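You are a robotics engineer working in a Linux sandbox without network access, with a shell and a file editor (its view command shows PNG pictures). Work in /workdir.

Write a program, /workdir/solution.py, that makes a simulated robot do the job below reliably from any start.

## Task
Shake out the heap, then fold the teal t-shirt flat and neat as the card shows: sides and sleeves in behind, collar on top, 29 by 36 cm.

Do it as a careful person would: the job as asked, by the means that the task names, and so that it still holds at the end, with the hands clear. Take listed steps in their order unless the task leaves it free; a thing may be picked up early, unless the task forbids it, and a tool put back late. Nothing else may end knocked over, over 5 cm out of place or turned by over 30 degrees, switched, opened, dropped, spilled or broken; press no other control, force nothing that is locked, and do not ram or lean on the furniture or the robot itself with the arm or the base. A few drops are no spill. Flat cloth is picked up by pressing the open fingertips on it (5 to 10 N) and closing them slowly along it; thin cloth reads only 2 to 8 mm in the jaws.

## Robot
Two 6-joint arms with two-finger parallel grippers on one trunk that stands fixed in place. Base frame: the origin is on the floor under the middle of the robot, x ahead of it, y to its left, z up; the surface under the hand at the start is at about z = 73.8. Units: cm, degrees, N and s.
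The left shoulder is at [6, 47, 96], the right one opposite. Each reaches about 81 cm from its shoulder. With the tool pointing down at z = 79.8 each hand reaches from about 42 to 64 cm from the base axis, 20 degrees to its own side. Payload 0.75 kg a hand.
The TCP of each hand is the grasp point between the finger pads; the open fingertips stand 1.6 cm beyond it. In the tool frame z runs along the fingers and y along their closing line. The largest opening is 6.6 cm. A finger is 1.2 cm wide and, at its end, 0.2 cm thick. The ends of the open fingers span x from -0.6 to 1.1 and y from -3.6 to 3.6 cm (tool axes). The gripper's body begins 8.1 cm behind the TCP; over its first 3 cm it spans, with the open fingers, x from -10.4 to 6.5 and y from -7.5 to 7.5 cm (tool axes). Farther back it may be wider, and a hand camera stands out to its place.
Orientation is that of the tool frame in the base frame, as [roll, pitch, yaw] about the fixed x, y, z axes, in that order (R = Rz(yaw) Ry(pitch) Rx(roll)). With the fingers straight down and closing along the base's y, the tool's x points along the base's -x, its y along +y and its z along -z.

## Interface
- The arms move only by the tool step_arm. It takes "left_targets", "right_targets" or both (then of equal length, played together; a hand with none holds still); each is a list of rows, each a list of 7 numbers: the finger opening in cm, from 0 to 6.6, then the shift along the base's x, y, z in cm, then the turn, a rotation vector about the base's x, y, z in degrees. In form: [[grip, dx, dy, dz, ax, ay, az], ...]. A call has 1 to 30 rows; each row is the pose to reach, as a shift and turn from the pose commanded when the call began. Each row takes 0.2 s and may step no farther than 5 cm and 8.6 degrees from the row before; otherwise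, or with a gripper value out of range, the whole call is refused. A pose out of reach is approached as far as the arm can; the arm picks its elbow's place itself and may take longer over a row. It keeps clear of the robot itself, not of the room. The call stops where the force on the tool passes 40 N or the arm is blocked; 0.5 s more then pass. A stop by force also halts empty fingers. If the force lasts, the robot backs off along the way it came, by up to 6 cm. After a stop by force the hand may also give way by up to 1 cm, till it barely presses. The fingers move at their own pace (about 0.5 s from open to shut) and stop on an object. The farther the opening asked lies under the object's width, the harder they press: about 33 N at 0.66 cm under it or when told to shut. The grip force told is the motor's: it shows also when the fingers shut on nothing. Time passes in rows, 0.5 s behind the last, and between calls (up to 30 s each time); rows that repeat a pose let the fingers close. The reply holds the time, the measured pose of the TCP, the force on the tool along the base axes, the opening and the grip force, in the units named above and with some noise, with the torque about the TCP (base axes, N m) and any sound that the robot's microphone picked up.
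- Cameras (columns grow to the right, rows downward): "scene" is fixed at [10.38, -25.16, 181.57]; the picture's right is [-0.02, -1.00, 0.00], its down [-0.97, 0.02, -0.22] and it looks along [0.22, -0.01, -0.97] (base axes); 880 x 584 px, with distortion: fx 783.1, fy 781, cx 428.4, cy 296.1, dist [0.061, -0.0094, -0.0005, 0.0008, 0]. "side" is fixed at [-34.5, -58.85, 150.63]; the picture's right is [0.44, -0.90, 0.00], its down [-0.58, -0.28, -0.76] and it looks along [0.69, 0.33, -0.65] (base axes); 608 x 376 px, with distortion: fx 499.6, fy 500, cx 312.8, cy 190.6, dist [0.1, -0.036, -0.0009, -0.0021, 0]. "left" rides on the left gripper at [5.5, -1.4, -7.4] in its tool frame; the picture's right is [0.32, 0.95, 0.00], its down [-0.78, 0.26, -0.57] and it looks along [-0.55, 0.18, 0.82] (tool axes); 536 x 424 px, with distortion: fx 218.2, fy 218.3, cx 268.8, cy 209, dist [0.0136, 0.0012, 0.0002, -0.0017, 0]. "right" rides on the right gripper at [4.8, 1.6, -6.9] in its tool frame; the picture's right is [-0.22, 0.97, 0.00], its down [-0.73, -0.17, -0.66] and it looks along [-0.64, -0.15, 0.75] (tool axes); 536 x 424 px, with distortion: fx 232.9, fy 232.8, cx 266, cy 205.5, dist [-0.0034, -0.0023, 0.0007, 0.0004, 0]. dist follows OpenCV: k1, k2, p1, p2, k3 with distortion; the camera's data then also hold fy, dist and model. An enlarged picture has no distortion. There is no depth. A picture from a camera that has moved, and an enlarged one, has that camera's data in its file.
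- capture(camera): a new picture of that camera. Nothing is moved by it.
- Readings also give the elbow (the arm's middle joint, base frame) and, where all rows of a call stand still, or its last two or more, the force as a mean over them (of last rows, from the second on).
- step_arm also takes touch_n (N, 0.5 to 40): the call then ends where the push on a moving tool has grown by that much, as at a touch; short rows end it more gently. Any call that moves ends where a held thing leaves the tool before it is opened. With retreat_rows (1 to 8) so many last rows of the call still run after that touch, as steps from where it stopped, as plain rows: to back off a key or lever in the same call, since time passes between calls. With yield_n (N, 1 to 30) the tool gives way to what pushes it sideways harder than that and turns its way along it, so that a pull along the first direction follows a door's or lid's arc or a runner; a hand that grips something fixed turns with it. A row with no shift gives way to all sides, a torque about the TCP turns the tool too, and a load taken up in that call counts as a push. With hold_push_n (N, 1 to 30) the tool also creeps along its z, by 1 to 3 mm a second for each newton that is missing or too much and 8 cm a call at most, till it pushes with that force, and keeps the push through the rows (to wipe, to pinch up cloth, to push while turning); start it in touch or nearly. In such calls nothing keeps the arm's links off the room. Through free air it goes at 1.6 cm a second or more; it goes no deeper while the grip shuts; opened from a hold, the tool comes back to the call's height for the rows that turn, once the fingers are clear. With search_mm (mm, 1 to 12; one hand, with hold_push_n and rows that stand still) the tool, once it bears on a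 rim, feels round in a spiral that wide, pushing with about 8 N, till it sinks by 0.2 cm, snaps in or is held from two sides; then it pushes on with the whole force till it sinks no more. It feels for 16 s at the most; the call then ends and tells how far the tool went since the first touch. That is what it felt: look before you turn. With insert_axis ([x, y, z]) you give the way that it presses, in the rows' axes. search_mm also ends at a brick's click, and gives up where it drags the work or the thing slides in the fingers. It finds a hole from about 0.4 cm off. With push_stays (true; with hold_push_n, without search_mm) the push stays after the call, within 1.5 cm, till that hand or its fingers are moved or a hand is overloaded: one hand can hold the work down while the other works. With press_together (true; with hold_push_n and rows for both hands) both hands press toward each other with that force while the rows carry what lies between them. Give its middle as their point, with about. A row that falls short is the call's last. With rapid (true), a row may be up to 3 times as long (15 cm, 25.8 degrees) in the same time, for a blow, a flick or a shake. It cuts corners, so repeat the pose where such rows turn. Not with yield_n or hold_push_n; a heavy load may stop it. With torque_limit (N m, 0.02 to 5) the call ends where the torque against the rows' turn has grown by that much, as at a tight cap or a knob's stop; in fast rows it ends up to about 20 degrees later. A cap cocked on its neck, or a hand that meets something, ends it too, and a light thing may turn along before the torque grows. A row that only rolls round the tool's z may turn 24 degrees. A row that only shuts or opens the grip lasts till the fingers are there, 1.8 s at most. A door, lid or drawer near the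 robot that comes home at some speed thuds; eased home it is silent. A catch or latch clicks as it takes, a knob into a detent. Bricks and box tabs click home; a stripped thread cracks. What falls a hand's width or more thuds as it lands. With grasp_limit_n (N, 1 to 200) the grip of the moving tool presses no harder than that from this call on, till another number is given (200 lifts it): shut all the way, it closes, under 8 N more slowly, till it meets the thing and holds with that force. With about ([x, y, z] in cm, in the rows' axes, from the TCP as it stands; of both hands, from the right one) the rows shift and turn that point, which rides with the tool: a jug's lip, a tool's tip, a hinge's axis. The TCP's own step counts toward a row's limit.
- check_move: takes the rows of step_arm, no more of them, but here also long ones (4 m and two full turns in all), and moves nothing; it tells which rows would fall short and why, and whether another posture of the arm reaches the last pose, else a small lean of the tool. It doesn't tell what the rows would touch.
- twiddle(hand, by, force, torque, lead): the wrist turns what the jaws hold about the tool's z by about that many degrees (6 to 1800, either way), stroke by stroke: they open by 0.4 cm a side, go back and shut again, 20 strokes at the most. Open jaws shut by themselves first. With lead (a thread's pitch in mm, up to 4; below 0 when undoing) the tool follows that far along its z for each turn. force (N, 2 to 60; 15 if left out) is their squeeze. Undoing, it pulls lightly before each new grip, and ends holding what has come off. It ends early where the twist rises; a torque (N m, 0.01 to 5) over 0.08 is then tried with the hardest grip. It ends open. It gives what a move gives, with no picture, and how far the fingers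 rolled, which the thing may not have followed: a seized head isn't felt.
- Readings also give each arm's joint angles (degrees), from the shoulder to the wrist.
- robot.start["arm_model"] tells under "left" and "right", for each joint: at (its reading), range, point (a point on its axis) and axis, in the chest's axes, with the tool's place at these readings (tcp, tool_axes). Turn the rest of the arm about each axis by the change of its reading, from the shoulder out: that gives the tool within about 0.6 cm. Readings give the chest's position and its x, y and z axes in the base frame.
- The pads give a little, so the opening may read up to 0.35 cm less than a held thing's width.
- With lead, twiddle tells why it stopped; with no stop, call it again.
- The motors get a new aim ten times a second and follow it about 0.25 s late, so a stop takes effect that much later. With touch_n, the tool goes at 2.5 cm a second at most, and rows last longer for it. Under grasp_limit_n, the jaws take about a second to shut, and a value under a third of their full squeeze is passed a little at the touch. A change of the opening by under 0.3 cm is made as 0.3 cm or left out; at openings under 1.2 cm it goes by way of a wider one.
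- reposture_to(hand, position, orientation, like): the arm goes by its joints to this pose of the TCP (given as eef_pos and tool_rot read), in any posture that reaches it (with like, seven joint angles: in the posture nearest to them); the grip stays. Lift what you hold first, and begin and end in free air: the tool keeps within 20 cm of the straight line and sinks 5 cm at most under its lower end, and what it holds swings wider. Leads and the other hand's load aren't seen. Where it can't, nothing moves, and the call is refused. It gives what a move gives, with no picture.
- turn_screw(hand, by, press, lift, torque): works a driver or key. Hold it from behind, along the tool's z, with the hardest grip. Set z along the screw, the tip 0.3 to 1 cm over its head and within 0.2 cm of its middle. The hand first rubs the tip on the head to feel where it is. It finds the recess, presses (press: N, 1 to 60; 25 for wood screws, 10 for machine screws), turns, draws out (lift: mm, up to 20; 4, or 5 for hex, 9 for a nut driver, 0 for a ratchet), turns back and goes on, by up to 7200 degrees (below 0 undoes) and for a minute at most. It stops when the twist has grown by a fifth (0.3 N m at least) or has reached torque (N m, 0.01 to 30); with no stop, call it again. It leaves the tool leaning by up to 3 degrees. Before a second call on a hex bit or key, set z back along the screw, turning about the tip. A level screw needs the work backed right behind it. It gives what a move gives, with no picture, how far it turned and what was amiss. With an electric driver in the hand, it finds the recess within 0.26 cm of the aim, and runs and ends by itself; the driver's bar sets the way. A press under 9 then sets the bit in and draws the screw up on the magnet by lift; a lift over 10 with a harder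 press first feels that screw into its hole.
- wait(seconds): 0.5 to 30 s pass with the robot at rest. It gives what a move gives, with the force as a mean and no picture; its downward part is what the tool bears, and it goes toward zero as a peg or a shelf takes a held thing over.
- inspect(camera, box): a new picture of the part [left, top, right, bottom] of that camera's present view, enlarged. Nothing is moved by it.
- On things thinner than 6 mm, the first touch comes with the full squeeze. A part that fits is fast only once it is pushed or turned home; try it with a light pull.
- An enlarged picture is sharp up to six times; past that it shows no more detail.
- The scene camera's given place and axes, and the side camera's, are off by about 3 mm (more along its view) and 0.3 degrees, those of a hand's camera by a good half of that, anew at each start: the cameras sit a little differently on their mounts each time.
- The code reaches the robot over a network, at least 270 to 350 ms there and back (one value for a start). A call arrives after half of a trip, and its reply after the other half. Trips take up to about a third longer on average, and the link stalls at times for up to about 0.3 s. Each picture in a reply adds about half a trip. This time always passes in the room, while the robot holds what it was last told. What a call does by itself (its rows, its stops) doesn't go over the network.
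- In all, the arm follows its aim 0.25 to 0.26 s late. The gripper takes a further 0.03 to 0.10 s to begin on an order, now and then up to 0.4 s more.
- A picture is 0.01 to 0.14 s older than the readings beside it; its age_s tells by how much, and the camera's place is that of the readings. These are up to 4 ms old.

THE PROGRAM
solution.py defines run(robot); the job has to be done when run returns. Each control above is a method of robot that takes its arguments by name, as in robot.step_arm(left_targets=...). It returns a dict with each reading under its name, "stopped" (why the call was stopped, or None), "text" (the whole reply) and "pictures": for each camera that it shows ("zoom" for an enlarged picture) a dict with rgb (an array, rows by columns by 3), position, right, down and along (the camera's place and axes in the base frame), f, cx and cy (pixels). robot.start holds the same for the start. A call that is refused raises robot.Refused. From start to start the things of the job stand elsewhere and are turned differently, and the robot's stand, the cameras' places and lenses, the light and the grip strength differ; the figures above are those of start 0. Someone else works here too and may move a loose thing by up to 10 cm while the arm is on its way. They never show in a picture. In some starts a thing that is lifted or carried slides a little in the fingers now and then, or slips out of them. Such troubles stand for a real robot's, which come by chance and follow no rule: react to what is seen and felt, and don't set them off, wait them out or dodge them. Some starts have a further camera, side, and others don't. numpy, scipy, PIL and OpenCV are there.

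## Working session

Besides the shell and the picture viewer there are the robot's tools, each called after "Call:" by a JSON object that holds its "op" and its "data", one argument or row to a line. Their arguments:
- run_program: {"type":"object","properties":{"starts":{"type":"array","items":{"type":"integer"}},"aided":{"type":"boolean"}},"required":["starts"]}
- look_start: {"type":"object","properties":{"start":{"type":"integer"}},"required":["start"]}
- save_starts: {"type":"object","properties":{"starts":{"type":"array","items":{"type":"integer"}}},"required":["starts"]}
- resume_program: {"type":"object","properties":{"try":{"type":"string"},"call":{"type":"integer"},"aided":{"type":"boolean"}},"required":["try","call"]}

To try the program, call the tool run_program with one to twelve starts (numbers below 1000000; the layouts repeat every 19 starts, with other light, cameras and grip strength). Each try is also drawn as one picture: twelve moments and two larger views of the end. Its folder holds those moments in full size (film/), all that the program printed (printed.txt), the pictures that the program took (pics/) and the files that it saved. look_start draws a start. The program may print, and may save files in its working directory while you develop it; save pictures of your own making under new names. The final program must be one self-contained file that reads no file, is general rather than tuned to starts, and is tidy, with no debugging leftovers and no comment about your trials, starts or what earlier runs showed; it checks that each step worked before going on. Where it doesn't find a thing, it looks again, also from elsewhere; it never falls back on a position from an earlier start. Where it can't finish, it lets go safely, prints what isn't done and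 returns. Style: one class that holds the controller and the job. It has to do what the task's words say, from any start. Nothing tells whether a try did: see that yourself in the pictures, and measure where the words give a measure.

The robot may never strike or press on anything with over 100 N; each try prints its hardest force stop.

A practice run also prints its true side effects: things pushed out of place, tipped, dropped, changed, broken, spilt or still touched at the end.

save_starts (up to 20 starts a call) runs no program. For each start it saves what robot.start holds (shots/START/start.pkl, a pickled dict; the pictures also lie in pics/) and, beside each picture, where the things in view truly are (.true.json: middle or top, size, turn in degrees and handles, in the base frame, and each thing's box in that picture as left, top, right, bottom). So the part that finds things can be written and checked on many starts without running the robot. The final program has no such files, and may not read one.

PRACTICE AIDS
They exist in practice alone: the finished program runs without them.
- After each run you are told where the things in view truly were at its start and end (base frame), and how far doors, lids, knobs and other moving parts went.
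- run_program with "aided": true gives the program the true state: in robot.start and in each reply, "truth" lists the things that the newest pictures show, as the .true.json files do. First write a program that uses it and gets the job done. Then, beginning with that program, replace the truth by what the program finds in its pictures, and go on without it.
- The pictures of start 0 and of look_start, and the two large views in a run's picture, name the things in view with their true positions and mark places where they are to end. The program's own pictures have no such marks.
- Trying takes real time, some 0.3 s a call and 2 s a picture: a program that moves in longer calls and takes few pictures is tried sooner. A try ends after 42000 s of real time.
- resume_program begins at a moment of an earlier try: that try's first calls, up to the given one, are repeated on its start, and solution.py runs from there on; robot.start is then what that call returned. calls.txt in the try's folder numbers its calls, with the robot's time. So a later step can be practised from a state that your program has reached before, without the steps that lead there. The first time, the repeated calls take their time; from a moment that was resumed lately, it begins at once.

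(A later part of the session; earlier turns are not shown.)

```bash
cd /workdir && cat src/d_unfold.py
```

```text
    # ---------------------------------------------------------------- shaking out

    def find_shirt(self):
        for _ in range(3):
            self.survey()
            if self.shirt.sum() > 100 * MAP_SCALE ** 2:
                return
        raise Setback("the shirt was not found")

    def take_heap(self):
        """Takes the shirt by its thickest part, and tells with which hand."""
        self.find_shirt()
        depth = ndimage.distance_transform_edt(self.shirt) / MAP_SCALE
        worth = {hand: np.minimum(depth, 2 * self.access[hand]) for hand in HANDS}
        hand = max(HANDS, key=lambda hand: worth[hand].max() - SIDE[hand])
        xy = GRID[np.unravel_index(worth[hand].argmax(), MAP_SHAPE)]
        self.seat({hand: self.fingertips_at(hand, xy, self.azimuth(hand, xy))}, {hand: 5.0}, 5.0)
        self.shut({hand: -0.3 * UP}, 6)
        self.check_hold([hand])
        return hand

    def dangle(self, hand):
        """Shakes the shirt from one hand, high up, and tells how far down it hangs."""
        other = OTHER[hand]
        free = GRID[(self.on_table > 6.5) & (self.access[other] > 4) & (GRID[..., 0] > 34)
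                    & (norm(GRID - self.shoulder[other][:2]) < TABLE_REACH - 8.5)]
        xy = free[norm(free - self.shoulder[hand][:2]).argmin()]
        top = self.above(xy, 86)
        while not len(self.tilts(hand, top)):
            top = top - UP
        facing, toward = self.azimuth(hand, xy), self.azimuth(other, xy)
        watch = self.above(self.shoulder[other][:2] + 27 * along(toward), 38), attitude(toward, 55), OPEN
        self.move({hand: (at_height(self.aim[hand], max(self.aim[hand][2], self.table + 14)),), "step": 5})
        self.check_hold([hand])
        self.move({other: (self.aim[other] + UP, None, OPEN), "rows": 2},
                  {other: (at_height(self.aim[other], self.table + 45),)}, {other: watch, "step": 10},
                  {hand: (self.above(xy, 45), facing)}, {hand: (top,), "step": 10},
                  *[{hand: (top - dip * UP,), "step": 13} for dip in (12, 0, 12, 0)], {"rows": 3})
        self.check_hold([hand])
        camera = self.picture(other)
        aside, drop = np.meshgrid(np.arange(-20, 20, 0.5), np.arange(20, 100, 0.5))
        pixels, seen = project(camera, at_height(xy + aside[..., None] * along(toward + 90), top[2] - drop))
        cloth = largest(seen & (sample(camera["teal"], pixels) > 0.5))
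        if not cloth.any():
            raise Setback("no shirt hangs from the hand")
        return float(drop[cloth].max())

    def take_lowest(self, hand, length):
        """Trails the dangling shirt's lowest tip onto the table and pinches it with the other hand."""
        other, start = OTHER[hand], self.aim[hand][:2]
        height = min(length + 3, self.aim[hand][2] - self.table)
        self.move({hand: (self.above(start, height),)},
                  {hand: (self.above(start + [29, 0], max(min(length, height) - 28, 10)),), other: self.lookout(other), "step": 6})
        self.check_hold([hand])
        self.survey(["scene"])
        if self.find_tip(other) is None:
            self.look_closely(other, start)
        tip = self.find_tip(other)
        if tip is None or norm(tip - self.aim[hand][:2]) < 16:
            raise Setback("the shirt's tip was not found")
        self.pinch({other: (self.inside(tip), 0.0)})

    def hold_far_ends(self):
        """Passes the shirt from hand to hand by its lowest tip, till the hands hold two far ends of it."""
        hand = self.take_heap()
        for turn in range(4):
            length = self.dangle(hand)
            self.take_lowest(hand, length)
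            hand = OTHER[hand]
            if length > 68 and turn:
                break
        return length

    def hang_out(self, rest, height):
        """Lifts the shirt between both hands, draws it taut and shakes it. Tells the hands' span."""
        self.note_hold()
        self.move({hand: (at_height(self.aim[hand], max(self.aim[hand][2], self.table + 18)),) for hand in HANDS} | {"step": 4.5})
        self.check_hold()
        centre = np.array([54.0, -4.0])
        legs = [self.pair(centre, 0, min(0.85 * rest, 52), height - 8)]
        for span in rest * np.arange(0.92 if rest < 50 else 0.84, 1.1, 0.08):
            self.move(*legs, self.pair(centre, 0, span, height, step=4))
            legs = []
            if self.tension() > 3.5:
                break
        self.move(*[self.pair(centre, 0, span, height + rise, step=11) for rise in (4, -6, 4, -6, 2)])
        self.check_hold()
        return span

    def spread(self, rest):
        """Lays the shirt down from two held points, flat at its lower end.
        Tells the direction of the lay and where the held points were left."""
        def cost(place):
            return (sum(shortfall(lookup(self.access[hand], place(0, SIDE[hand] * 23)), 3) for hand in HANDS)
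                    + sum(shortfall(lookup(self.off_card, place(ahead, -25)), 5, 0.6) for ahead in (8, 16, 24)))

        edge, way = self.best_place((35, -6, 0), cost)
        span = self.hang_out(rest, SLEEVES_TO_HEM + 6)
        ends = {}
        for hand in HANDS:
            free = GRID[self.access[hand] > 5]
            ends[hand] = free[norm(free - edge - [37, SIDE[hand] * 0.44 * span] @ frame(way)).argmin()]
        self.move(*self.drape(edge + SLEEVES_TO_HEM * along(way), way, span, SLEEVES_TO_HEM, 8, 21),
                  *({hand: (self.above(ends[hand] + ahead * along(way), height),) for hand in HANDS} | {"step": 3}
                    for ahead, height in ((2, 9), (0, 2.8))))
        self.check_hold()
        self.let_go(1.0)
        self.find_shirt()
        return way, ends

    def hold_hem(self):
        """Shakes the shirt out: from two far ends, then from its sleeves, till each hand can take a corner of the hem."""
        rest = min(self.hold_far_ends(), 78) - 2
        for _ in range(4):
            way, ends = self.spread(rest)
            low = min(end @ along(way) for end in ends.values()) - 12
            left, right, tip = (self.corner(lambda places: pull * places @ along(way + aside) + shortfall(-places @ along(way), -low, 0.02))
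                                for pull, aside in ((0.025, -40), (0.025, 40), (0.01, 0)))
            if self.is_hem(left, right):
                return self.pinch_both({"left": self.inside(left), "right": self.inside(right)})
            hand, other = sorted(HANDS, key=lambda hand: norm(ends[hand] - tip))
            self.pinch_both({hand: self.rim_spot(hand, tip), other: self.rim_spot(other, ends[other])})
            rest = SLEEVE_SPAN
        raise Setback("the hem's corners did not come free")

    def change_hands(self):
        """Turns the shirt round: puts the held points down where both hands reach them, and takes each with the other hand."""
        centre, way, span = self.note_hold()
        self.move({hand: (at_height(self.aim[hand], max(self.aim[hand][2], self.table + 18)),) for hand in HANDS} | {"step": 4.5},
                  *(self.pair(np.array(xy), way, span, height, step=step) for *xy, way, span, height, step in (
                      (52, -6, 10, 42, 60, 8), (45, -19, 65, 40, 62, 8), (44, -22, 78, 38, 42, 8), (43, -22, 82, 36, 21, 6),
                      (42, -6, 90, 29, 7, 4), (41.5, -1, 92, 26, 2.8, 2))))
        self.check_hold()
        spots = {OTHER[hand]: self.aim[hand][:2] for hand in HANDS}
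        self.let_go(0.5)
        self.find_shirt()
        self.pinch_both({hand: self.rim_spot(hand, xy + [0, 2]) for hand, xy in spots.items()})

    def lay_open(self):
        """Lays the shirt down from its hem, front up and collar near. Tells the direction from collar to hem."""
        def cost(place):
            return (sum(shortfall(lookup(self.access[hand], place(33, SIDE[hand] * 22)), 4, 2)
                        + shortfall(lookup(self.access[hand], place(47, SIDE[hand] * 23)), -3, 0.5) for hand in HANDS)
                    + shortfall(lookup(self.on_table, place(26, 24)), 3) + shortfall(lookup(self.on_table, place(4, 16)), 0, 0.3)
                    + sum(shortfall(lookup(self.off_card, place(*spot)), 3) for spot in ((8, -23), (16, -30), (24, -30)))
                    + sum(shortfall(place(-2, aside)[..., 0], 23, 3) for aside in (-10, 10)))

        collar, way = self.best_place((26, -10, 8), cost)
        rest = self.note_hold()[2] + 2
        body = collar + np.mgrid[12:36, -16:17].reshape(2, -1).T @ frame(way)
        for attempt in range(4):
            span = self.hang_out(rest, SHIRT_LENGTH + 3)
            self.move(*self.drape(collar + SHIRT_LENGTH * along(way), way, span, SHIRT_LENGTH, 4, 29),
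                      *self.sweep(collar, way, (48, 22, span, 4)))
            self.check_hold()
            self.survey(["scene"])
            lies_open, found = lookup(self.known & ~self.shirt, body).mean() < 0.1, self.find_print(way)
            if lies_open and found and abs(found[1] - way) < 12:
                self.move(*self.sweep(collar, way, (49, 13, span - 2, 4)))
                self.let_go()
                return way
            self.move(self.pair(collar + 22 * along(way), way, span, 58))
            if lies_open and not found:
                self.change_hands()
            elif attempt:
                break
        raise Setback("the shirt did not hang open from its hem")
```

```bash
cd /workdir && cat src/e_fold.py src/z_tail.py; cat dev/s1.py; cat dev/s_full.py; cat dev/ed.py; cat st.sh lg.sh
```

```text
    # ---------------------------------------------------------------- folding

    def look_at_front(self, way):
        self.find_shirt()
        found = self.find_print(way)
        if not found:
            raise Setback("the print is not on top")
        return found

    def fold_across(self, way):
        """Takes the open shirt by its sides and lays it down with the hem's half behind."""
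        origin, print_way = self.look_at_front(way)
        way = (way + print_way) / 2
        middle = origin + PRINT_TO_CREASE * along(way)
        sides = {hand: self.reach_of_cloth(middle, way + 90 * SIDE[hand]) for hand in HANDS}
        if not all(19 < side < 30 for side in sides.values()):
            raise Setback("the shirt's sides do not lie open")
        self.pinch({hand: (middle + (min(sides[hand], 25) - 2.0) * along(way + 90 * SIDE[hand]), way - 90 * SIDE[hand])
                    for hand in HANDS}, 3.5)
        centre, way, rest = self.note_hold()
        rest = max(rest, HEM_WIDTH - 7)
        span = rest + 4.5
        self.move(*self.sweep(centre, way, (-2, 14, rest + 1, 4), (-8, 46, span, 6), (-8, 40, span, 8), (-8, 47, span, 8)))
        self.check_hold()

        def cost(place):
            shoulder = place(-32.5, WIDTH / 2)
            return (sum(shortfall(lookup(self.access[hand], place(0, SIDE[hand] * 22)), 1, 2) for hand in HANDS)
                    + shortfall(lookup(self.on_table, shoulder), 6, 2) + shortfall(shoulder[..., 0], 29, 2)
                    + shortfall(-norm(shoulder - self.shoulder["right"][:2]), -52)
                    + sum(shortfall(lookup(self.off_card, place(*spot)), 4, 0.6) for spot in ((-33, -24), (-24, -30), (-16, -30))))

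        crease, way = self.best_place((62, 0, 24), cost)
        self.move(*self.drape(crease - 4 * along(way), way, span, LENGTH, 5, 3),
                  *self.sweep(crease, way, (-2, 3.5, span - 1, 2), (0, 2.6, rest + 1, 1.5)))
        self.check_hold()
        self.let_go()
        return way

    def scoop(self, way):
        """Takes all layers along the line of the left fold: at the shoulder, where they lie open, and at the crease."""
        origin, way = self.look_at_front(way)
        middle, ahead = origin + HELD_LINE * along(way + 90), along(way)
        to_shoulder, to_crease = (self.reach_of_cloth(middle, way + turn) for turn in (180, 0))
        if not 29 < to_shoulder + to_crease < 38:
            raise Setback("the fold across is not where it should be")
        outer_tip = self.above(middle - (to_shoulder + 0.9) * ahead, 0)
        for roll in range(0, 40, 3):
            turn = Rotation.from_rotvec(at_height(roll * ahead, 0), degrees=True) * attitude(way, 10, -90)
            if self.reaches("right", outer_tip + at_height([6, 2] @ frame(way), 2), turn.apply(UP)):
                break
        self.seat({"left": self.fingertips_at("left", middle + (to_crease - 1.8) * ahead, way - 90),
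                   "right": (outer_tip - turn.apply([0, -OPEN / 2 - 0.2, FINGERTIP]), turn)}, {"left": 4.5, "right": OPEN})
        self.shut({"left": -0.3 * UP, "right": at_height(1.8 * ahead, -0.4)}, 8, hold_push_n=2)

    def fold_sides(self):
        """Lays the far side down, the front back over it, and the held side in under it."""
        centre, way, rest = self.note_hold()
        span = rest + 2.5
        self.move(*self.sweep(centre, way, (0, 12, rest + 1, 3), (5, 35, span, 6)))
        self.check_hold()

        def cost(place):
            return (sum(shortfall(lookup(self.access[hand], place(ahead, SIDE[hand] * 14)), margin)
                        for hand in HANDS for ahead, margin in ((0, 7), (25, 3)))
                    + shortfall(lookup(self.off_card, place(10, -22)), 6))

        edge, way = self.best_place((38, -7, 0), cost)
        self.move(*self.sweep(edge, way, (-3, 54, span, 6), (-3, 50, span, 8), (-3, 56, span, 8)), {"rows": 2},
                  *self.sweep(edge, way, (-1.5, 50.5, span, 3), (14.5, 42.5, span, 4), (25.5, 33.5, span, 4), (26, 20.5, span, 4)),
                  *self.sweep(edge, way, (15, 11, span - 0.5, 4), (8, 5, span - 1, 3), lean=40),
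                  *self.sweep(edge, way, (5, 3.5, rest + 1, 2), lean=37),
                  *self.sweep(edge, way, (-2, 3, rest + 0.5, 1.5), lean=33))
        self.check_hold()
        self.let_go()
        return way + 90

    def measure(self, way):
        """The folded shirt's width and length, how far its collar is off the middle, and how far anything sticks out."""
        self.survey(height=1.3)
        found = self.find_print(way)
        if not found:
            raise Setback("the print is not on top")
        origin, way = found
        points = GRID[self.shirt] - origin
        way = min(way + np.arange(-10, 10, 0.5), key=lambda trial: np.ptp(points @ frame(trial).T, axis=0).prod())
        down, across = frame(way) @ points.T
        levels = np.linspace(down.min() + 8, down.max() - 3, 12)
        left, right = (np.median([self.reach_of_cloth(origin + level * along(way), way + turn) for level in levels]) for turn in (90, -90))
        return np.ptp(across), np.ptp(down), (left - right) / 2, max(across.max() - left, -across.min() - right)

    def work(self):
        for _ in range(2):
            try:
                if self.access is None:
                    self.find_room()
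                self.hold_hem()
                self.scoop(self.fold_across(self.lay_open()))
                self.look_at_front(self.fold_sides())
                return
            except Setback as setback:
                print(f"Starting over: {setback}")


def run(robot):
    ShirtFolder(robot).work()
def look(s, c, h):
    cam = s.robot.start["pictures"].get("side") or s.sidecam
    cam = {**cam, **{k: np.array(cam[k], float) for k in ("position", "right", "down", "along")}}
    px = project(cam, s.above(c, h))[0]
    s.call("inspect", camera="side", box=[int(max(px[0] - 130, 0)), int(max(px[1] - 100, 0)), int(min(px[0] + 130, cam["rgb"].shape[1])), int(min(px[1] + 100, cam["rgb"].shape[0]))])
    s.call("capture", camera="right"); s.call("capture", camera="left"); s.survey(["scene"], 1.5)
s.sidecam = s.picture("side")
s.scoop(22.0)
centre, way, rest = s.note_hold(); span = rest + 2.5
s.move(*s.sweep(centre, way, (0, 12, rest + 1, 3), (0, 35, span, 6)))
edge, way = np.array([36.0, -7.0]), 0.0
T = [([(-1.5, 50.5), (14.5, 42.5), (25.5, 33.5), (26, 20.5)], [(15, 11), (8, 5)]),
     ([(-8, 50.5), (4, 44), (14, 37), (29, 22)], [(27, 18.5), (18, 10.5), (10, 5)]),
     ([(-8, 50.5), (4, 44), (14, 37), (26, 26), (27, 21)], [(24, 16), (16, 9.5), (8, 5)])]
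for out, back in T:
    s.move(*s.sweep(edge, way, *[(out[0][0], h, span, 7) for h in (54, 50, 56)]), {"rows": 2})
    print("> hang"); look(s, edge, 25)
    s.move(*s.sweep(edge, way, *[(*p, span, 4) for p in out]))
    print("> turn"); look(s, edge + [20, 0], 8)
    s.move(*[s.pair(edge + [p[0], 0], way, span - 0.7, p[1], 40 if p[0] < 19 else None, step=4) for p in back], s.pair(edge + [back[-1][0] - 8, 0], way, rest + 0.7, 3, 35, step=2))
    print("> down"); look(s, edge + [12, 0], 3)
    if out is not T[-1][0]: s.move(s.pair(edge + [12, 0], way, span, 25, step=6))
s.let_go()
print("END", np.round(s.measure(90.0), 1), round(s.truth["top_z"] - s.table, 1))
origin, way = s.find_print(90.0)
print("> stereo", origin.round(2).tolist(), way)
for aside in (-12, 0):
    s.move({"right": (s.above(origin + [aside, 3] @ frame(way), 36), attitude(way - 90, 32))}, {"rows": 2})
    s.call("capture", camera="right")
def stereo(s, origin, way):
    for aside in (-18, -4):
        s.move({"right": (s.above(origin + [aside, 11] @ frame(way), 34), way - 90)}, {"rows": 2})
        s.call("capture", camera="right"); s.call("inspect", camera="right", box=[60, 0, 536, 230])
    return round(s.truth["top_z"] - s.table, 1)
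def pats(s, way):
    origin, way = s.find_print(way)
    print("> stereo", origin.round(2).tolist(), way)
    tops = [stereo(s, origin, way)]
    for spots in (((-11, 0),), ((-18, 8), (-17, 0), (-18, -8))):
        for spot in spots:
            p, R = s.fingertips_at("right", origin + spot @ frame(way), way - 90)
            s.move({"right": (p + 9 * UP, R, OPEN), "step": 7}, {"right": (p + 0.8 * UP, R), "step": 3}, {"rows": 2}, {"right": (p + 9 * UP, R), "step": 4})
        s.call("capture", camera="scene"); tops.append(round(s.truth["top_z"] - s.table, 1))
    print("> stereo", origin.round(2).tolist(), way)
    s.move({"right": (s.aim["right"] + 15 * UP,)})
    stereo(s, origin, way)
    print("PATS", tops)
s.find_room()
while True:
    try:
        s.put_down(); s.hold_hem(); s.scoop(s.fold_across(s.lay_open())); way = s.fold_sides(); m = s.measure(way)
        print("END", np.round(m, 1), round(s.truth["top_z"] - s.table, 1), round(s.reading["clock"]))
        pats(s, way)
        break
    except Setback as e:
        import traceback
        print("SET", round(s.reading["clock"]), str(e)[:70], [f.name for f in traceback.extract_tb(e.__traceback__) if f.name not in ("f", "move", "play", "check_hold")][1:])
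        s.survey(["scene"])
        if s.reading["clock"] > 130:
            s.put_down()
            break
A,B,C,D,F,Z,W=('/workdir/src/'+n for n in ('a_head.py','b_motion.py','c_vision.py','d_unfold.py','e_fold.py','z_tail.py','devwrap.py'))
def sub(p,a,b,n=1):
    s=open(p).read(); assert a in s,(p,a); open(p,'w').write(s.replace(a,b) if n==0 else s.replace(a,b,n))
def cut(p,start,end,new):
    s=open(p).read(); a=s.index(start); b=s.index(end,a+1) if end else len(s); open(p,'w').write(s[:a]+new+s[b:])
#!/bin/bash
# stage summary
for r in $(ls -d runs/$1_* | sort -t t -k3 -n); do echo -n "${r##*start}: "; awk '/^#/{split($1,a,"#"); n=a[2]} /^> (take_heap|spread|change_hands|lay_open|fold_across|scoop|fold_sides|look_closely|hang_out)/{printf "%s@%s ", substr($2,1,6), n} /^< (dangle|hang_out|is_hem)/{printf "[%s] ", $3} /^SET/{printf "SET "} /^END/{printf "END "}' $r/log.txt; echo; done
#!/bin/bash
grep -v -e STATE -e '^  File' -e '^    ' runs/$1/log.txt | cut -c1-${2:-200}
```

```bash
cd /workdir && cat src/devwrap.py; cat dev/relief.py; cat dev/at.py; cat dev/t_dry.py; cat dev/mock2.py; cat dev/ends.py dev/opens.py; ls runs | tail -40; nproc
```

```text
import time as _time, pickle as _pickle


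_LOG = open("log.txt", "w", buffering=1)
_print = print


def print(*a):
    _print(*a, file=_LOG)
    if not str(a[0]).startswith(("#", ">", "<", "STATE", "  ")):
        _print(*a)


def to_px(xy):
    return tuple(int(round(v)) for v in ((MAP_CORNER - np.asarray(xy)[:2]) * MAP_SCALE)[::-1])


class Dev(ShirtFolder):
    KEEP = ("table", "touches", "grey", "camera_skew", "edges", "card", "twist")

    def __init__(s, robot):
        s.n, s.t0, s.truth, s.robot, s.im = 0, _time.time(), None, robot, None
        s.note(robot.start)
        if "left_eef_pos" not in robot.start:
            robot.start.update(robot.wait(seconds=0.5)); s.n += 1
        super().__init__(robot)

    def restore(s, st):
        s.n += st.pop("n")
        s.__dict__.update(st); s.card = np.array(s.card); s.edges = np.array(s.edges); s.camera_skew = {h: np.array(v) for h, v in s.camera_skew.items()}
        s.map_table()
        for h in HANDS:
            w = s.reading[h + "_gripper_width"]; s.grip[h] = 0 if w < 1.3 else min(OPEN, w)

    def state(s):
        plain = lambda v: {k: plain(x) for k, x in v.items()} if isinstance(v, dict) else None if v is None else np.round(v, 3).tolist()
        print("STATE", {"n": s.n, **{k: plain(getattr(s, k)) for k in s.KEEP}})

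    def note(s, r):
        for t in r.get("truth") or []:
            if "shirt" in t["name"]:
                s.truth = t

    def call(s, name, **k):
        t = _time.time()
        r = super().call(name, **k)
        s.n += 1
        s.note(r)
        msg = "#%d %s %.0f/%.0f" % (s.n, k.get("camera", name), _time.time() - t, _time.time() - s.t0)
        if "left_eef_pos" in r:
            msg += " t=%.1f" % r["clock"]
            for h in HANDS:
                if h + "_targets" in k:
                    f = lambda v: " ".join("%.1f" % x for x in v)
                    msg += " | %s [%s] e[%s] F[%s] w%.2f g%.0f" % (h[0], f(r[h + "_eef_pos"]), f(r[h + "_eef_pos"] - s.aim[h] - k[h + "_targets"][-1][1:4]), f(r[h + "_force"]), r[h + "_gripper_width"], r[h + "_grip_force"])
        if name in ("capture", "inspect"):
            key = k["camera"] if name == "capture" else "zoom"
            _pickle.dump(({k: v for k, v in s.reading.items() if k not in ("pictures", "text")}, s.truth, {k: getattr(s, k) for k in s.KEEP},
                          {**r["pictures"][key], "rgb": cv2.imencode(".jpg", r["pictures"][key]["rgb"][..., ::-1], [1, 96, cv2.IMWRITE_JPEG_SAMPLING_FACTOR, cv2.IMWRITE_JPEG_SAMPLING_FACTOR_444])[1]}),
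                         open("cap_%03d_%s.pkl" % (s.n, key), "wb"))
        extra = [l for l in r["text"].split("\n") if not l.startswith(("left_", "right_", "chest", "clock", "taken", "stops so far", "left joints", "right joints"))]
        print(msg, *(["!!"] + extra if any(extra) else []))
        return r

    def survey(s, *a, **k):
        super().survey(*a, **k)
        s.im = s.colours[..., ::-1].copy(); s.imname = "dbg_%03d.jpg" % s.n
        for m, c in ((s.shirt, (0, 255, 255)), (s.on_table > 0, (0, 0, 255)), (s.off_card < 0, (0, 0, 255))):
            cv2.drawContours(s.im, cv2.findContours(m.astype(np.uint8), cv2.RETR_LIST, cv2.CHAIN_APPROX_NONE)[0], -1, c, 1)
        if s.truth:
            print("   TRUTH", s.truth["own_corners"], "neck", s.truth["neck"], "open", s.truth["lies_open"], "top", s.truth["top_z"])
            for name, p in zip("HhSsN", s.truth["own_corners"] + [s.truth["neck"]]):
                cv2.circle(s.im, to_px(p), 2, (255, 0, 255), -1); cv2.putText(s.im, name, to_px(p), 0, 0.5, (255, 0, 255), 1)
        cv2.imwrite(s.imname, s.im)
        s.state()

    def mark(s, pts, colour=(0, 0, 255), closed=None):
        if s.im is None:
            return
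        if closed is None:
            for p in pts:
                cv2.circle(s.im, to_px(p), 5, colour, 1)
        else:
            cv2.polylines(s.im, [np.array([to_px(p) for p in pts])], closed, colour, 1)
        cv2.imwrite(s.imname, s.im)

    def corner(s, cost):
        out = super().corner(cost); s.mark([out], (255, 255, 255)); print("< corner", out.round(1).tolist())
        return out

    def seat(s, poses, *a, **k):
        s.mark([p + FINGERTIP * R.apply(UP) for p, R in poses.values()])
        return super().seat(poses, *a, **k)

    def shut(s, shifts, rows, **k):
        return super().shut(shifts, rows, **k)


def _trace(name):
    def f(s, *a, **k):
        short = lambda v: np.round(v, 2).tolist() if isinstance(v, (np.ndarray, float)) and np.size(v) < 9 else [short(x) for x in v] if isinstance(v, (tuple, list)) else {k: short(x) for k, x in v.items()} if isinstance(v, dict) and len(v) < 9 else v if isinstance(v, (str, int, bool, np.bool_, type(None))) else "."
        if name not in QUIET:
            print(">", name, *short(a))
        out = getattr(ShirtFolder, name)(s, *a, **k)
        if out is not None:
            print("<", name, short(out))
        return out
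    setattr(Dev, name, f)


QUIET = ("tension", "best_place", "offset_seen", "reach_of_cloth", "note_hold", "find_print", "is_hem", "find_tip")
for _n in [n for n in vars(ShirtFolder) if n not in vars(Dev) and not n.startswith("_") and n not in "measured_pose adopt_pose azimuth facing reaches tilts track move play above lookout withdraw pair fingertips_at shut holds check_hold span picture view align find_edge find_card map_table find_shirt let_go sweep drape look_at_front rim_spot inside pinch_both reach_of_cloth".split()]:
    _trace(_n)


def run(robot):
    s = Dev(robot)
    if RESUME:
        s.restore(RESUME)
    try:
        exec(SCRIPT, {**globals(), "s": s})
    except Exception as e:
        import traceback
        print("  ", traceback.format_exc())
        print("EXC", repr(e)[:200], [f.name for f in traceback.extract_tb(e.__traceback__) if f.name != "f"][2:])
"""relief.py RUNNO [starts]: stereo height maps"""
import sys,glob,re,pickle; sys.path.insert(0,'/workdir/dev')
import numpy as np, cv2
from core import *
def cap(f):
    rd,truth,st,cam=pickle.load(open(f,'rb')); cam['rgb']=cv2.imdecode(cam['rgb'],1)
    for k in ("position","right","down","along"): cam[k]=np.asarray(cam[k],float)
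    return st,cam,truth
def relief(fs,o,w):
    L=np.moveaxis(np.mgrid[-24:22:.125,-20:20:.125],0,-1); V=[];E=[]
    for f in fs:
        st,cam,tr=cap(f); V.append(cv2.remap(cam['rgb'],project(cam,at_height(o+L@frame(w),st['table']+2.5))[0].astype(np.float32),None,cv2.INTER_CUBIC)); E.append(cam['position'])
    G=[]
    for v in V:
        g=np.log(v.astype(np.float32).sum(2)+10); g=cv2.GaussianBlur(g,(0,0),1)-cv2.GaussianBlur(g,(0,0),8); G.append(np.uint8(128+127*np.tanh(g/.06)))
    d=cv2.DISOpticalFlow_create(2); d.setFinestScale(0); d.setPatchSize(16); d.setPatchStride(4)
    flow=d.calc(G[0],G[1],None)[...,::-1]/8
    b=frame(w)@(E[0]-E[1])[:2]; Z=E[0][2]-st['table']-2.5; q=flow@b/(b@b); h=Z*q/(1+q)
    m=ndimage.binary_erosion(ndimage.binary_fill_holes(largest(tints(V[0][...,::-1])[0]-st['grey']['right'][0]<-.2)),iterations=6)
    A=np.c_[L[m],np.ones(m.sum())]; wt=np.ones(len(A))
    for _ in range(8):
        c=np.linalg.lstsq(A*wt[:,None],h[m]*wt,rcond=None)[0]; wt=1/np.sqrt(abs(h[m]-A@c)+.1)
    r=h-L@c[:2]-c[2]
    col=cv2.applyColorMap(np.uint8(np.clip((h-np.median(h[m])+2.5)/5,0,1)*255),cv2.COLORMAP_TURBO)*m[...,None]
    cv2.putText(col,'med %.1f max %.1f/%.1f true %.1f'%(2.5+np.median(h[m]),np.percentile(h[m],99.8)-np.median(h[m]),np.percentile(r[m],99.8),tr['top_z']-st['table'] if tr else 0),(3,14),0,.5,(255,255,255),1)
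    return V[0],col.astype(np.uint8)
ims=[]
for P in sorted(glob.glob('/workdir/runs/%s_*/'%sys.argv[1]),key=lambda p:(int(p.split('start')[-1][:-1]),p)):
    k=P.split('start')[-1][:-1]
    if len(sys.argv)>2 and k not in sys.argv[2:]: continue
    L=open(P+'log.txt').read().split('\n')
    for i,l in enumerate(L):
        if l.startswith('> stereo'):
            o,w=eval(l[9:].replace('] ','],')); ns=[int(x.split()[0][1:]) for x in L[i:i+9] if re.match(r'#\d+ right',x)]
            fs=[f for n in ns for f in glob.glob(P+'cap_%03d_right.pkl'%n)][:2]
            a,b=relief(fs,np.array(o),w); cv2.putText(a,P.split('/')[-2],(3,20),0,.6,(0,255,255),2); ims.append(np.vstack([a,b])); break
while len(ims)>6 and len(ims)%6: ims.append(ims[0]*0)
cv2.imwrite('/workdir/view/a.png',np.vstack([np.hstack(ims[i:i+6]) for i in range(0,len(ims),6)]))
"""at.py RUNNO PATTERN COLS WIDTH [starts]: the last survey image before each log line that matches"""
import sys,glob,re,os,cv2,numpy as np
ims=[]; cols,w=int(sys.argv[3]),int(sys.argv[4])
for P in sorted(glob.glob('/workdir/runs/%s_*/'%sys.argv[1]),key=lambda p:int(p.split('start')[-1][:-1])):
    k=P.split('start')[-1][:-1]
    if len(sys.argv)>5 and k not in sys.argv[5:]: continue
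    last=None
    for l in open(P+'log.txt'):
        if l.startswith('STATE'): n=int(re.match(r"STATE {'n': (\d+)",l)[1])
        elif re.match(sys.argv[2],l) and n!=last:
            last=n; im=cv2.imread(P+'dbg_%03d.jpg'%n)[60:350,50:450]; im=cv2.resize(im,(w,int(w*290/400)),interpolation=cv2.INTER_AREA)
            cv2.putText(im,'%s@%d'%(k,n),(3,14),0,.5,(0,0,0),3); cv2.putText(im,'%s@%d'%(k,n),(3,14),0,.5,(0,255,255),1); ims.append(im)
while len(ims)%cols: ims.append(ims[0]*0)
cv2.imwrite('/workdir/view/a.png',np.vstack([np.hstack(ims[i:i+cols]) for i in range(0,len(ims),cols)]))
import sys,glob,os,time,runpy; sys.path.insert(0,'/workdir/dev')
import mock2, numpy as np
os.makedirs('/tmp/mock',exist_ok=True); os.chdir('/tmp/mock'); os.system('rm -f *')
G=runpy.run_path('/workdir/solution.py'); globals().update({k:v for k,v in G.items() if k[0]!='_' and k!='print'})
ROOMS={1:((47,-2),(53.6,-35,35)),13:((40,-.5),(44.3,-44.4,35)),15:((37,0),(32.3,-45,45)),5:((49,.5),(43.6,-36.9,44)),9:((46,-1),(31.8,-36.9,68.6)),35:((43,1.5),(56.8,-40,26)),0:((39,2),(47,-46,40))}
for k,(edge,card) in ROOMS.items():
    class T(Dev):
        def best_place(s,*a):
            s.bp=super().best_place(*a); out.append((s.bp[0].tolist(),float(s.bp[1]))); return s.bp
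        def survey(s,*a,**k): s.shirt=s.known=np.ones(MAP_SHAPE,bool)
        def rim_spot(s,hand,xy): return xy-[0,2]
        def offset_seen(s,hand,xy): return np.zeros(2)
        def find_print(s,way):
            s.k+=1
            return None if s.k==1 else (s.bp[0]+(19 if s.k<4 else -16)*along(s.bp[1]),s.bp[1])
        def reach_of_cloth(s,start,way):
            d=abs(wrap(way-s.bp[1])); return (16.5 if s.k<5 else 12) if d<10 else 17 if d>170 else 24
    out=[]; s=T(mock2.Mock('0')); s.k=0; p0=[18,0]+edge[1]*along(edge[0]-90); s.edges,s.card=[np.append(p0+d,edge[0]-a) for d,a in ((0,0),(67*along(edge[0]),90),(68*along(edge[0]-90),180))],np.array(card); s.map_table(); s.move(*s.withdraw())
    s.look_closely('right',np.array([40,10.])); s.move(*s.withdraw()); s.look_closely('left',np.array([31,-12.])); s.move(*s.withdraw())
    s.find_tip=lambda h: s.aim[OTHER[h]][:2]-[27,0]; s.inside=lambda t:t; s.picture=lambda n:dict(s.robot.pics['scene'],teal=np.ones((999,999)),**{k:np.array(s.robot.pics['scene'][k]) for k in ('position','right','down','along')})
    s.pinch({'right':(np.array([36,-12.]),45.)})
    for h,L in (('right',45),('left',75),('right',75)): s.dangle(h); out.append((s.aim[h]-[0,0,s.table]).round().tolist()); s.take_lowest(h,L)
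    s.put_down()
    s.pinch_both({'left':np.array([70,33.]),'right':np.array([40,-20.])})
    way,ends=s.spread(72); out.append([e.tolist() for e in ends.values()])
    s.pinch_both({'left':np.array([40,5.]),'right':ends['right']})
    s.change_hands(); s.spread(69)
    s.pinch_both({h:s.bp[0]+[2,21.5*SIDE[h]]@frame(s.bp[1]) for h in HANDS})
    s.scoop(s.fold_across(s.lay_open())); s.k+=1; s.fold_sides()
    print(k,out,round(s.reading['clock']))
"""kinematic dry run: mock2.py START | mock2.py RUN CALL (pictures replayed from that run, from that call on)"""
import sys, json, glob, re, pickle, os, runpy, numpy as np, cv2
sys.path.insert(0,'/workdir/dev')
import lib
from scipy.spatial.transform import Rotation as Rot
def cap(f):
    rd,truth,st,cam=pickle.load(open(f,'rb')); cam['rgb']=cv2.imdecode(cam['rgb'],1)[...,::-1].copy(); return rd,truth,st,cam
class Mock:
    class Refused(Exception): pass
    def __init__(s,run,call=0):
        s.st=pickle.load(open('/workdir/shots/%d/start.pkl'%(int(run.split('start')[-1])%38),'rb')); s.pics=s.st['pictures']
        s.caps=[f for f in sorted(glob.glob('/workdir/runs/%s/cap_*.pkl'%run)) if int(f.split('cap_')[1][:3])>int(call)]
        if s.caps and int(call): s.st.update(cap(s.caps[0])[0])
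        s.start=s.st; s.b=lib.Base(s)
    def step_arm(s,rapid=False,**k):
        s.st=dict(s.st,text=''); f=3 if rapid else 1
        for h in('left','right'):
            rows=k.get(h+'_targets')
            if not rows: continue
            assert len(rows)<=30
            p0=np.array(s.st[h+'_eef_pos']); R0=Rot.from_euler('xyz',s.st[h+'_tool_rot'],degrees=True); pp,Rp=p0,R0
            for i,r in enumerate(rows):
                assert 0<=r[0]<=6.6
                p=p0+r[1:4]; R=Rot.from_rotvec(r[4:],degrees=True)*R0
                assert np.linalg.norm(p-pp)<=5*f and np.degrees((R*Rp.inv()).magnitude())<=8.6*f,(h,i,r)
                q=s.b.joints(h,p,R)
                if q is None or q[1]>70 or q[1]<-104 or not 8<q[4]<126 or abs(q[5])>175 or abs(q[3])>120: print('   MOCK short',h,i,p.round(1),None if q is None else q.round())
                pp,Rp=p,R
            if 'hold_push_n' in k: p[2]=75.65
            s.st[h+'_eef_pos']=[round(float(v),2) for v in p]; s.st[h+'_tool_rot']=list(R.as_euler('xyz',degrees=True)); s.st[h+'_gripper_width']=max(r[0],.3); n=len(rows)
            q=s.b.joints(h,p,R)
            if q is not None: u=np.radians(q[1]+11.3); s.st[h+'_elbow']=list(s.b.shoulder[h]+30.6*np.array([*(np.sin(u)*lib.along(q[0])),np.cos(u)]))
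        sp=np.linalg.norm(np.array(s.st['left_eef_pos'])-s.st['right_eef_pos']); s.st['right_force']=[0,10*(sp>80),0]
        s.st['clock']+=.2*n+.85
        return s.st
    def wait(s,seconds): return s.st
    def inspect(s,camera,box): return dict(text='',stopped=None,pictures={'zoom':s.pics[camera]})
    def capture(s,camera):
        truth=None
        for i,f in enumerate(s.caps):
            if f.endswith(camera+'.pkl'): _,truth,_,s.pics[camera]=cap(f); s.caps=s.caps[i+1:]; break
        return dict(text='',stopped=None,pictures={camera:s.pics[camera]},truth=[truth] if truth else None)
if __name__=='__main__':
    os.system('rm -rf /tmp/mock'); os.makedirs('/tmp/mock',exist_ok=True); os.chdir('/tmp/mock')
    runpy.run_path('/workdir/solution.py')['run'](Mock(*sys.argv[1:]))
"""ends.py RUNNO : half fold, parcel (top views with 5 cm dots) and side view for every start that ended"""
import sys,glob,re,os,pickle; sys.path.insert(0,'/workdir/dev')
import numpy as np, cv2
from core import *
def cap(f):
    rd,truth,st,cam=pickle.load(open(f,'rb')); cam['rgb']=cv2.imdecode(cam['rgb'],1)
    for k in ("position","right","down","along"): cam[k]=np.asarray(cam[k],float)
    return st,cam
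def top(f,o,w,h,b=22,k=8):
    st,cam=cap(f); A,Bb=np.meshgrid(np.arange(-23,21,1/k),np.arange(-b,b,1/k),indexing='ij')
    px,_=project(cam,at_height(np.array(o)+A[...,None]*along(w)+Bb[...,None]*along(w+90),st['table']+h))
    im=cv2.remap(cam['rgb'],px.astype(np.float32),None,cv2.INTER_CUBIC)
    cv2.rectangle(im,(int((b-14.5)*k),int(3.2*k)),(int((b+14.5)*k),int(39.2*k)),(0,0,255),1)
    return im
rows=[]
for P in sorted(glob.glob('/workdir/runs/%s_*/'%sys.argv[1]),key=lambda p:int(p.split('start')[-1][:-1])):
    if len(sys.argv)>2 and P.split('start')[-1][:-1] not in sys.argv[2:]: continue
    L=open(P+'log.txt').read().split('\n')
    if not any(l.startswith('> fold_sides') for l in L): continue
    F={}
    for l in L:
        m=re.match(r'#(\d+) scene',l)
        if m: n=int(m[1])
        if l.startswith('> ') and l.split()[1] in('scoop','measure','fold_across','lay_open'): stage=l.split()[1]
        if l.startswith('< measure'): stage='x'
        if l.startswith('< find_print'): F[stage]=(P+'cap_%03d_scene.pkl'%n,*eval(l[13:]))
    ims=[top(*F['scoop'],.6,30) if 'scoop' in F else np.zeros((352,480,3),np.uint8),top(*F['measure'],1.5) if 'measure' in F else np.zeros((352,352,3),np.uint8)]
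    cv2.putText(ims[0],P.split('start')[-1][:-1],(3,20),0,.7,(0,255,255),2); rows.append(np.hstack(ims))
while len(rows)%2: rows.append(rows[0]*0)
cv2.imwrite('/workdir/view/a.png',np.vstack([np.hstack(rows[i:i+2]) for i in range(0,len(rows),2)]))
"""opens.py RUNNO: open lay (before cross pinch) and side view of the parcel"""
exec(open('/workdir/dev/ends.py').read().split('rows=[]')[0])
cols=[]
for P in sorted(glob.glob('/workdir/runs/%s_*/'%sys.argv[1]),key=lambda p:int(p.split('start')[-1][:-1])):
    if len(sys.argv)>2 and P.split('start')[-1][:-1] not in sys.argv[2:]: continue
    L=open(P+'log.txt').read().split('\n'); stage=None; F={}
    for l in L:
        if l.startswith('STATE'): n=int(re.match(r"STATE {'n': (\d+)",l)[1])
        if l.startswith('> ') and l.split()[1] in('scoop','measure','fold_across','lay_open'): stage=l.split()[1]
        if l.startswith('< find_print'): F[stage]=(n,*eval(l[13:]))
    if 'fold_across' not in F: continue
    a=cv2.imread(P+'dbg_%03d.jpg'%F['fold_across'][0])[60:350,120:440]; cv2.putText(a,P.split('start')[-1][:-1],(3,20),0,.7,(0,255,255),2)
    out=[a]
    for name in ('side','left'):
        b=np.zeros((230,320,3),np.uint8); fs=sorted(glob.glob(P+'cap*%s.pkl'%name))
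        if fs and 'measure' in F:
            st,cam=cap(fs[-1]); c=at_height(F['measure'][1],st['table']+2); px=project(cam,c)[0]; k=320/(52*cam['f']/((c-cam['position'])@cam['along']))
            b=cv2.warpAffine(cam['rgb'],np.array([[k,0,160-k*px[0]],[0,k,115-k*px[1]]]),(320,230),flags=cv2.INTER_CUBIC)
        out.append(b)
    cols.append(np.vstack(out[:2]))
while len(cols)>6 and len(cols)%6: cols.append(cols[0]*0)
cv2.imwrite('/workdir/view/a.png',np.vstack([np.hstack(cols[i:i+6]) for i in range(0,len(cols),6)]))
028_start12
028_start13
028_start15
028_start17
028_start2
028_start3
028_start35
028_start5
028_start7
028_start9
029_start0
030_start0
031_start0
032_start0
033_start0
033_start1
033_start12
033_start13
033_start15
033_start2
033_start3
033_start35
033_start37
033_start5
033_start7
033_start9
034_start15
035_start0
035_start1
035_start10
035_start11
035_start13
035_start2
035_start35
035_start37
035_start4
035_start6
035_start8
035_start9
036_start8
2
```

View /workdir/start0/pics/000_scene.png

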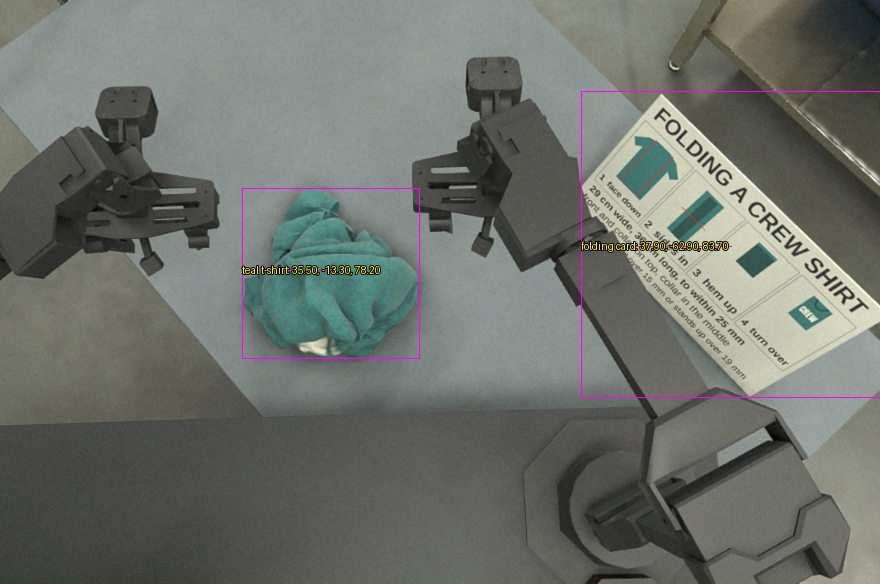

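```bash
cd /workdir && ./lg.sh 036_start8 170 | head -80; ls runs/036_start8; python3 dev/relief.py 036
```

```text
#99 side 1/1
> scoop 22.0
#100 scene 1/2
#101 left 1/3
#102 right 1/5
   TRUTH [[46.9, -29.9, 73.2], [28.5, 6.2, 73.2], [41.9, 15.1, 73.2], [61.6, -31.0, 73.2]] neck [36.4, -16.4, 73.8] open 0.48 top 77.2
< find_print [[53.15, -9.89], 24.5]
> posture right [36.12, -3.14, 75.09] [0.16, 0.07, -0.98]
< posture [57.44, 67.89, 46.51]
> posture left [61.31, 5.17, 73.39] .
< posture .
> posture left [61.31, 5.17, 73.39] .
< posture .
> posture left [61.31, 5.17, 73.39] .
< posture .
> posture left [61.31, 5.17, 73.39] .
< posture .
> posture left [61.31, 5.17, 73.39] .
< posture .
> posture left [61.31, 5.17, 73.39] .
< posture .
> posture left [61.31, 5.17, 73.39] .
< posture .
> posture left [61.31, 5.17, 73.39] .
< posture .
> posture left [61.31, 5.17, 73.39] .
< posture .
> posture left [61.31, 5.17, 73.39] .
< posture .
> posture left [61.31, 5.17, 73.39] .
< posture .
> posture left [48.91, 44.48, 115.96] .
< posture .
> posture left [49.89, 41.02, 114.36] .
< posture .
> posture left [50.87, 37.56, 112.75] .
< posture .
> posture left [51.85, 34.09, 111.15] .
< posture .
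> posture left [52.83, 30.63, 109.54] .
< posture .
> posture left [53.81, 27.17, 107.94] .
< posture .
> posture left [54.79, 23.71, 106.34] .
< posture .
> posture left [55.77, 20.25, 104.73] .
< posture .
> posture left [56.75, 16.78, 103.13] .
< posture .
> posture left [57.74, 13.32, 101.52] .
< posture .
> posture left [58.72, 9.86, 99.92] .
< posture .
> posture left [59.7, 6.4, 98.32] .
< posture .
> posture left [59.7, 6.4, 93.05] .
< posture .
> posture left [59.7, 6.4, 87.78] .
< posture .
> posture left [59.7, 6.4, 82.52] .
< posture .
> posture left [59.7, 6.4, 80.52] .
< posture .
> posture left [59.7, 6.4, 78.52] .
< posture .
> posture right [48.22, -52.62, 116.71] .
< posture .
> posture right [46.96, -48.39, 115.12] .
< posture .
> posture right [45.7, -44.17, 113.54] .
< posture .
> posture right [44.44, -39.94, 111.95] .
< posture .
> posture right [43.18, -35.72, 110.37] .
< posture .
> posture right [41.93, -31.49, 108.78] .
< posture .
> posture right [40.67, -27.27, 107.2] .
< posture .
> posture right [39.41, -23.04, 105.61] .
calls.txt
cap_099_side.pkl
cap_100_scene.pkl
cap_101_left.pkl
cap_102_right.pkl
cap_104_left.pkl
cap_105_right.pkl
cap_115_zoom.pkl
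cap_116_right.pkl
cap_117_left.pkl
cap_118_scene.pkl
cap_120_zoom.pkl
cap_121_right.pkl
cap_122_left.pkl
cap_123_scene.pkl
cap_125_zoom.pkl
cap_126_right.pkl
cap_127_left.pkl
cap_128_scene.pkl
cap_131_zoom.pkl
cap_132_right.pkl
cap_133_left.pkl
cap_134_scene.pkl
cap_136_zoom.pkl
cap_137_right.pkl
cap_138_left.pkl
cap_139_scene.pkl
cap_141_zoom.pkl
cap_142_right.pkl
cap_143_left.pkl
cap_144_scene.pkl
cap_147_zoom.pkl
cap_148_right.pkl
cap_149_left.pkl
cap_150_scene.pkl
cap_152_zoom.pkl
cap_153_right.pkl
cap_154_left.pkl
cap_155_scene.pkl
cap_157_zoom.pkl
cap_158_right.pkl
cap_159_left.pkl
cap_160_scene.pkl
cap_162_scene.pkl
cap_163_left.pkl
cap_164_right.pkl
cap_166_right.pkl
cap_168_right.pkl
dbg_102.jpg
dbg_118.jpg
dbg_123.jpg
dbg_128.jpg
dbg_134.jpg
dbg_139.jpg
dbg_144.jpg
dbg_150.jpg
dbg_155.jpg
dbg_160.jpg
dbg_164.jpg
film
film.png
log.txt
pics
printed.txt
solution.pyTraceback (most recent call last):
  File "/workdir/dev/relief.py", line 36, in <module>
    a,b=relief(fs,np.array(o),w); cv2.putText(a,P.split('/')[-2],(3,20),0,.6,(0,255,255),2); ims.append(np.vstack([a,b])); break
        ~~~~~~^^^^^^^^^^^^^^^^^^
  File "/workdir/dev/relief.py", line 17, in relief
    flow=d.calc(G[0],G[1],None)[...,::-1]/8
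                ~^^^
IndexError: list index out of range
```

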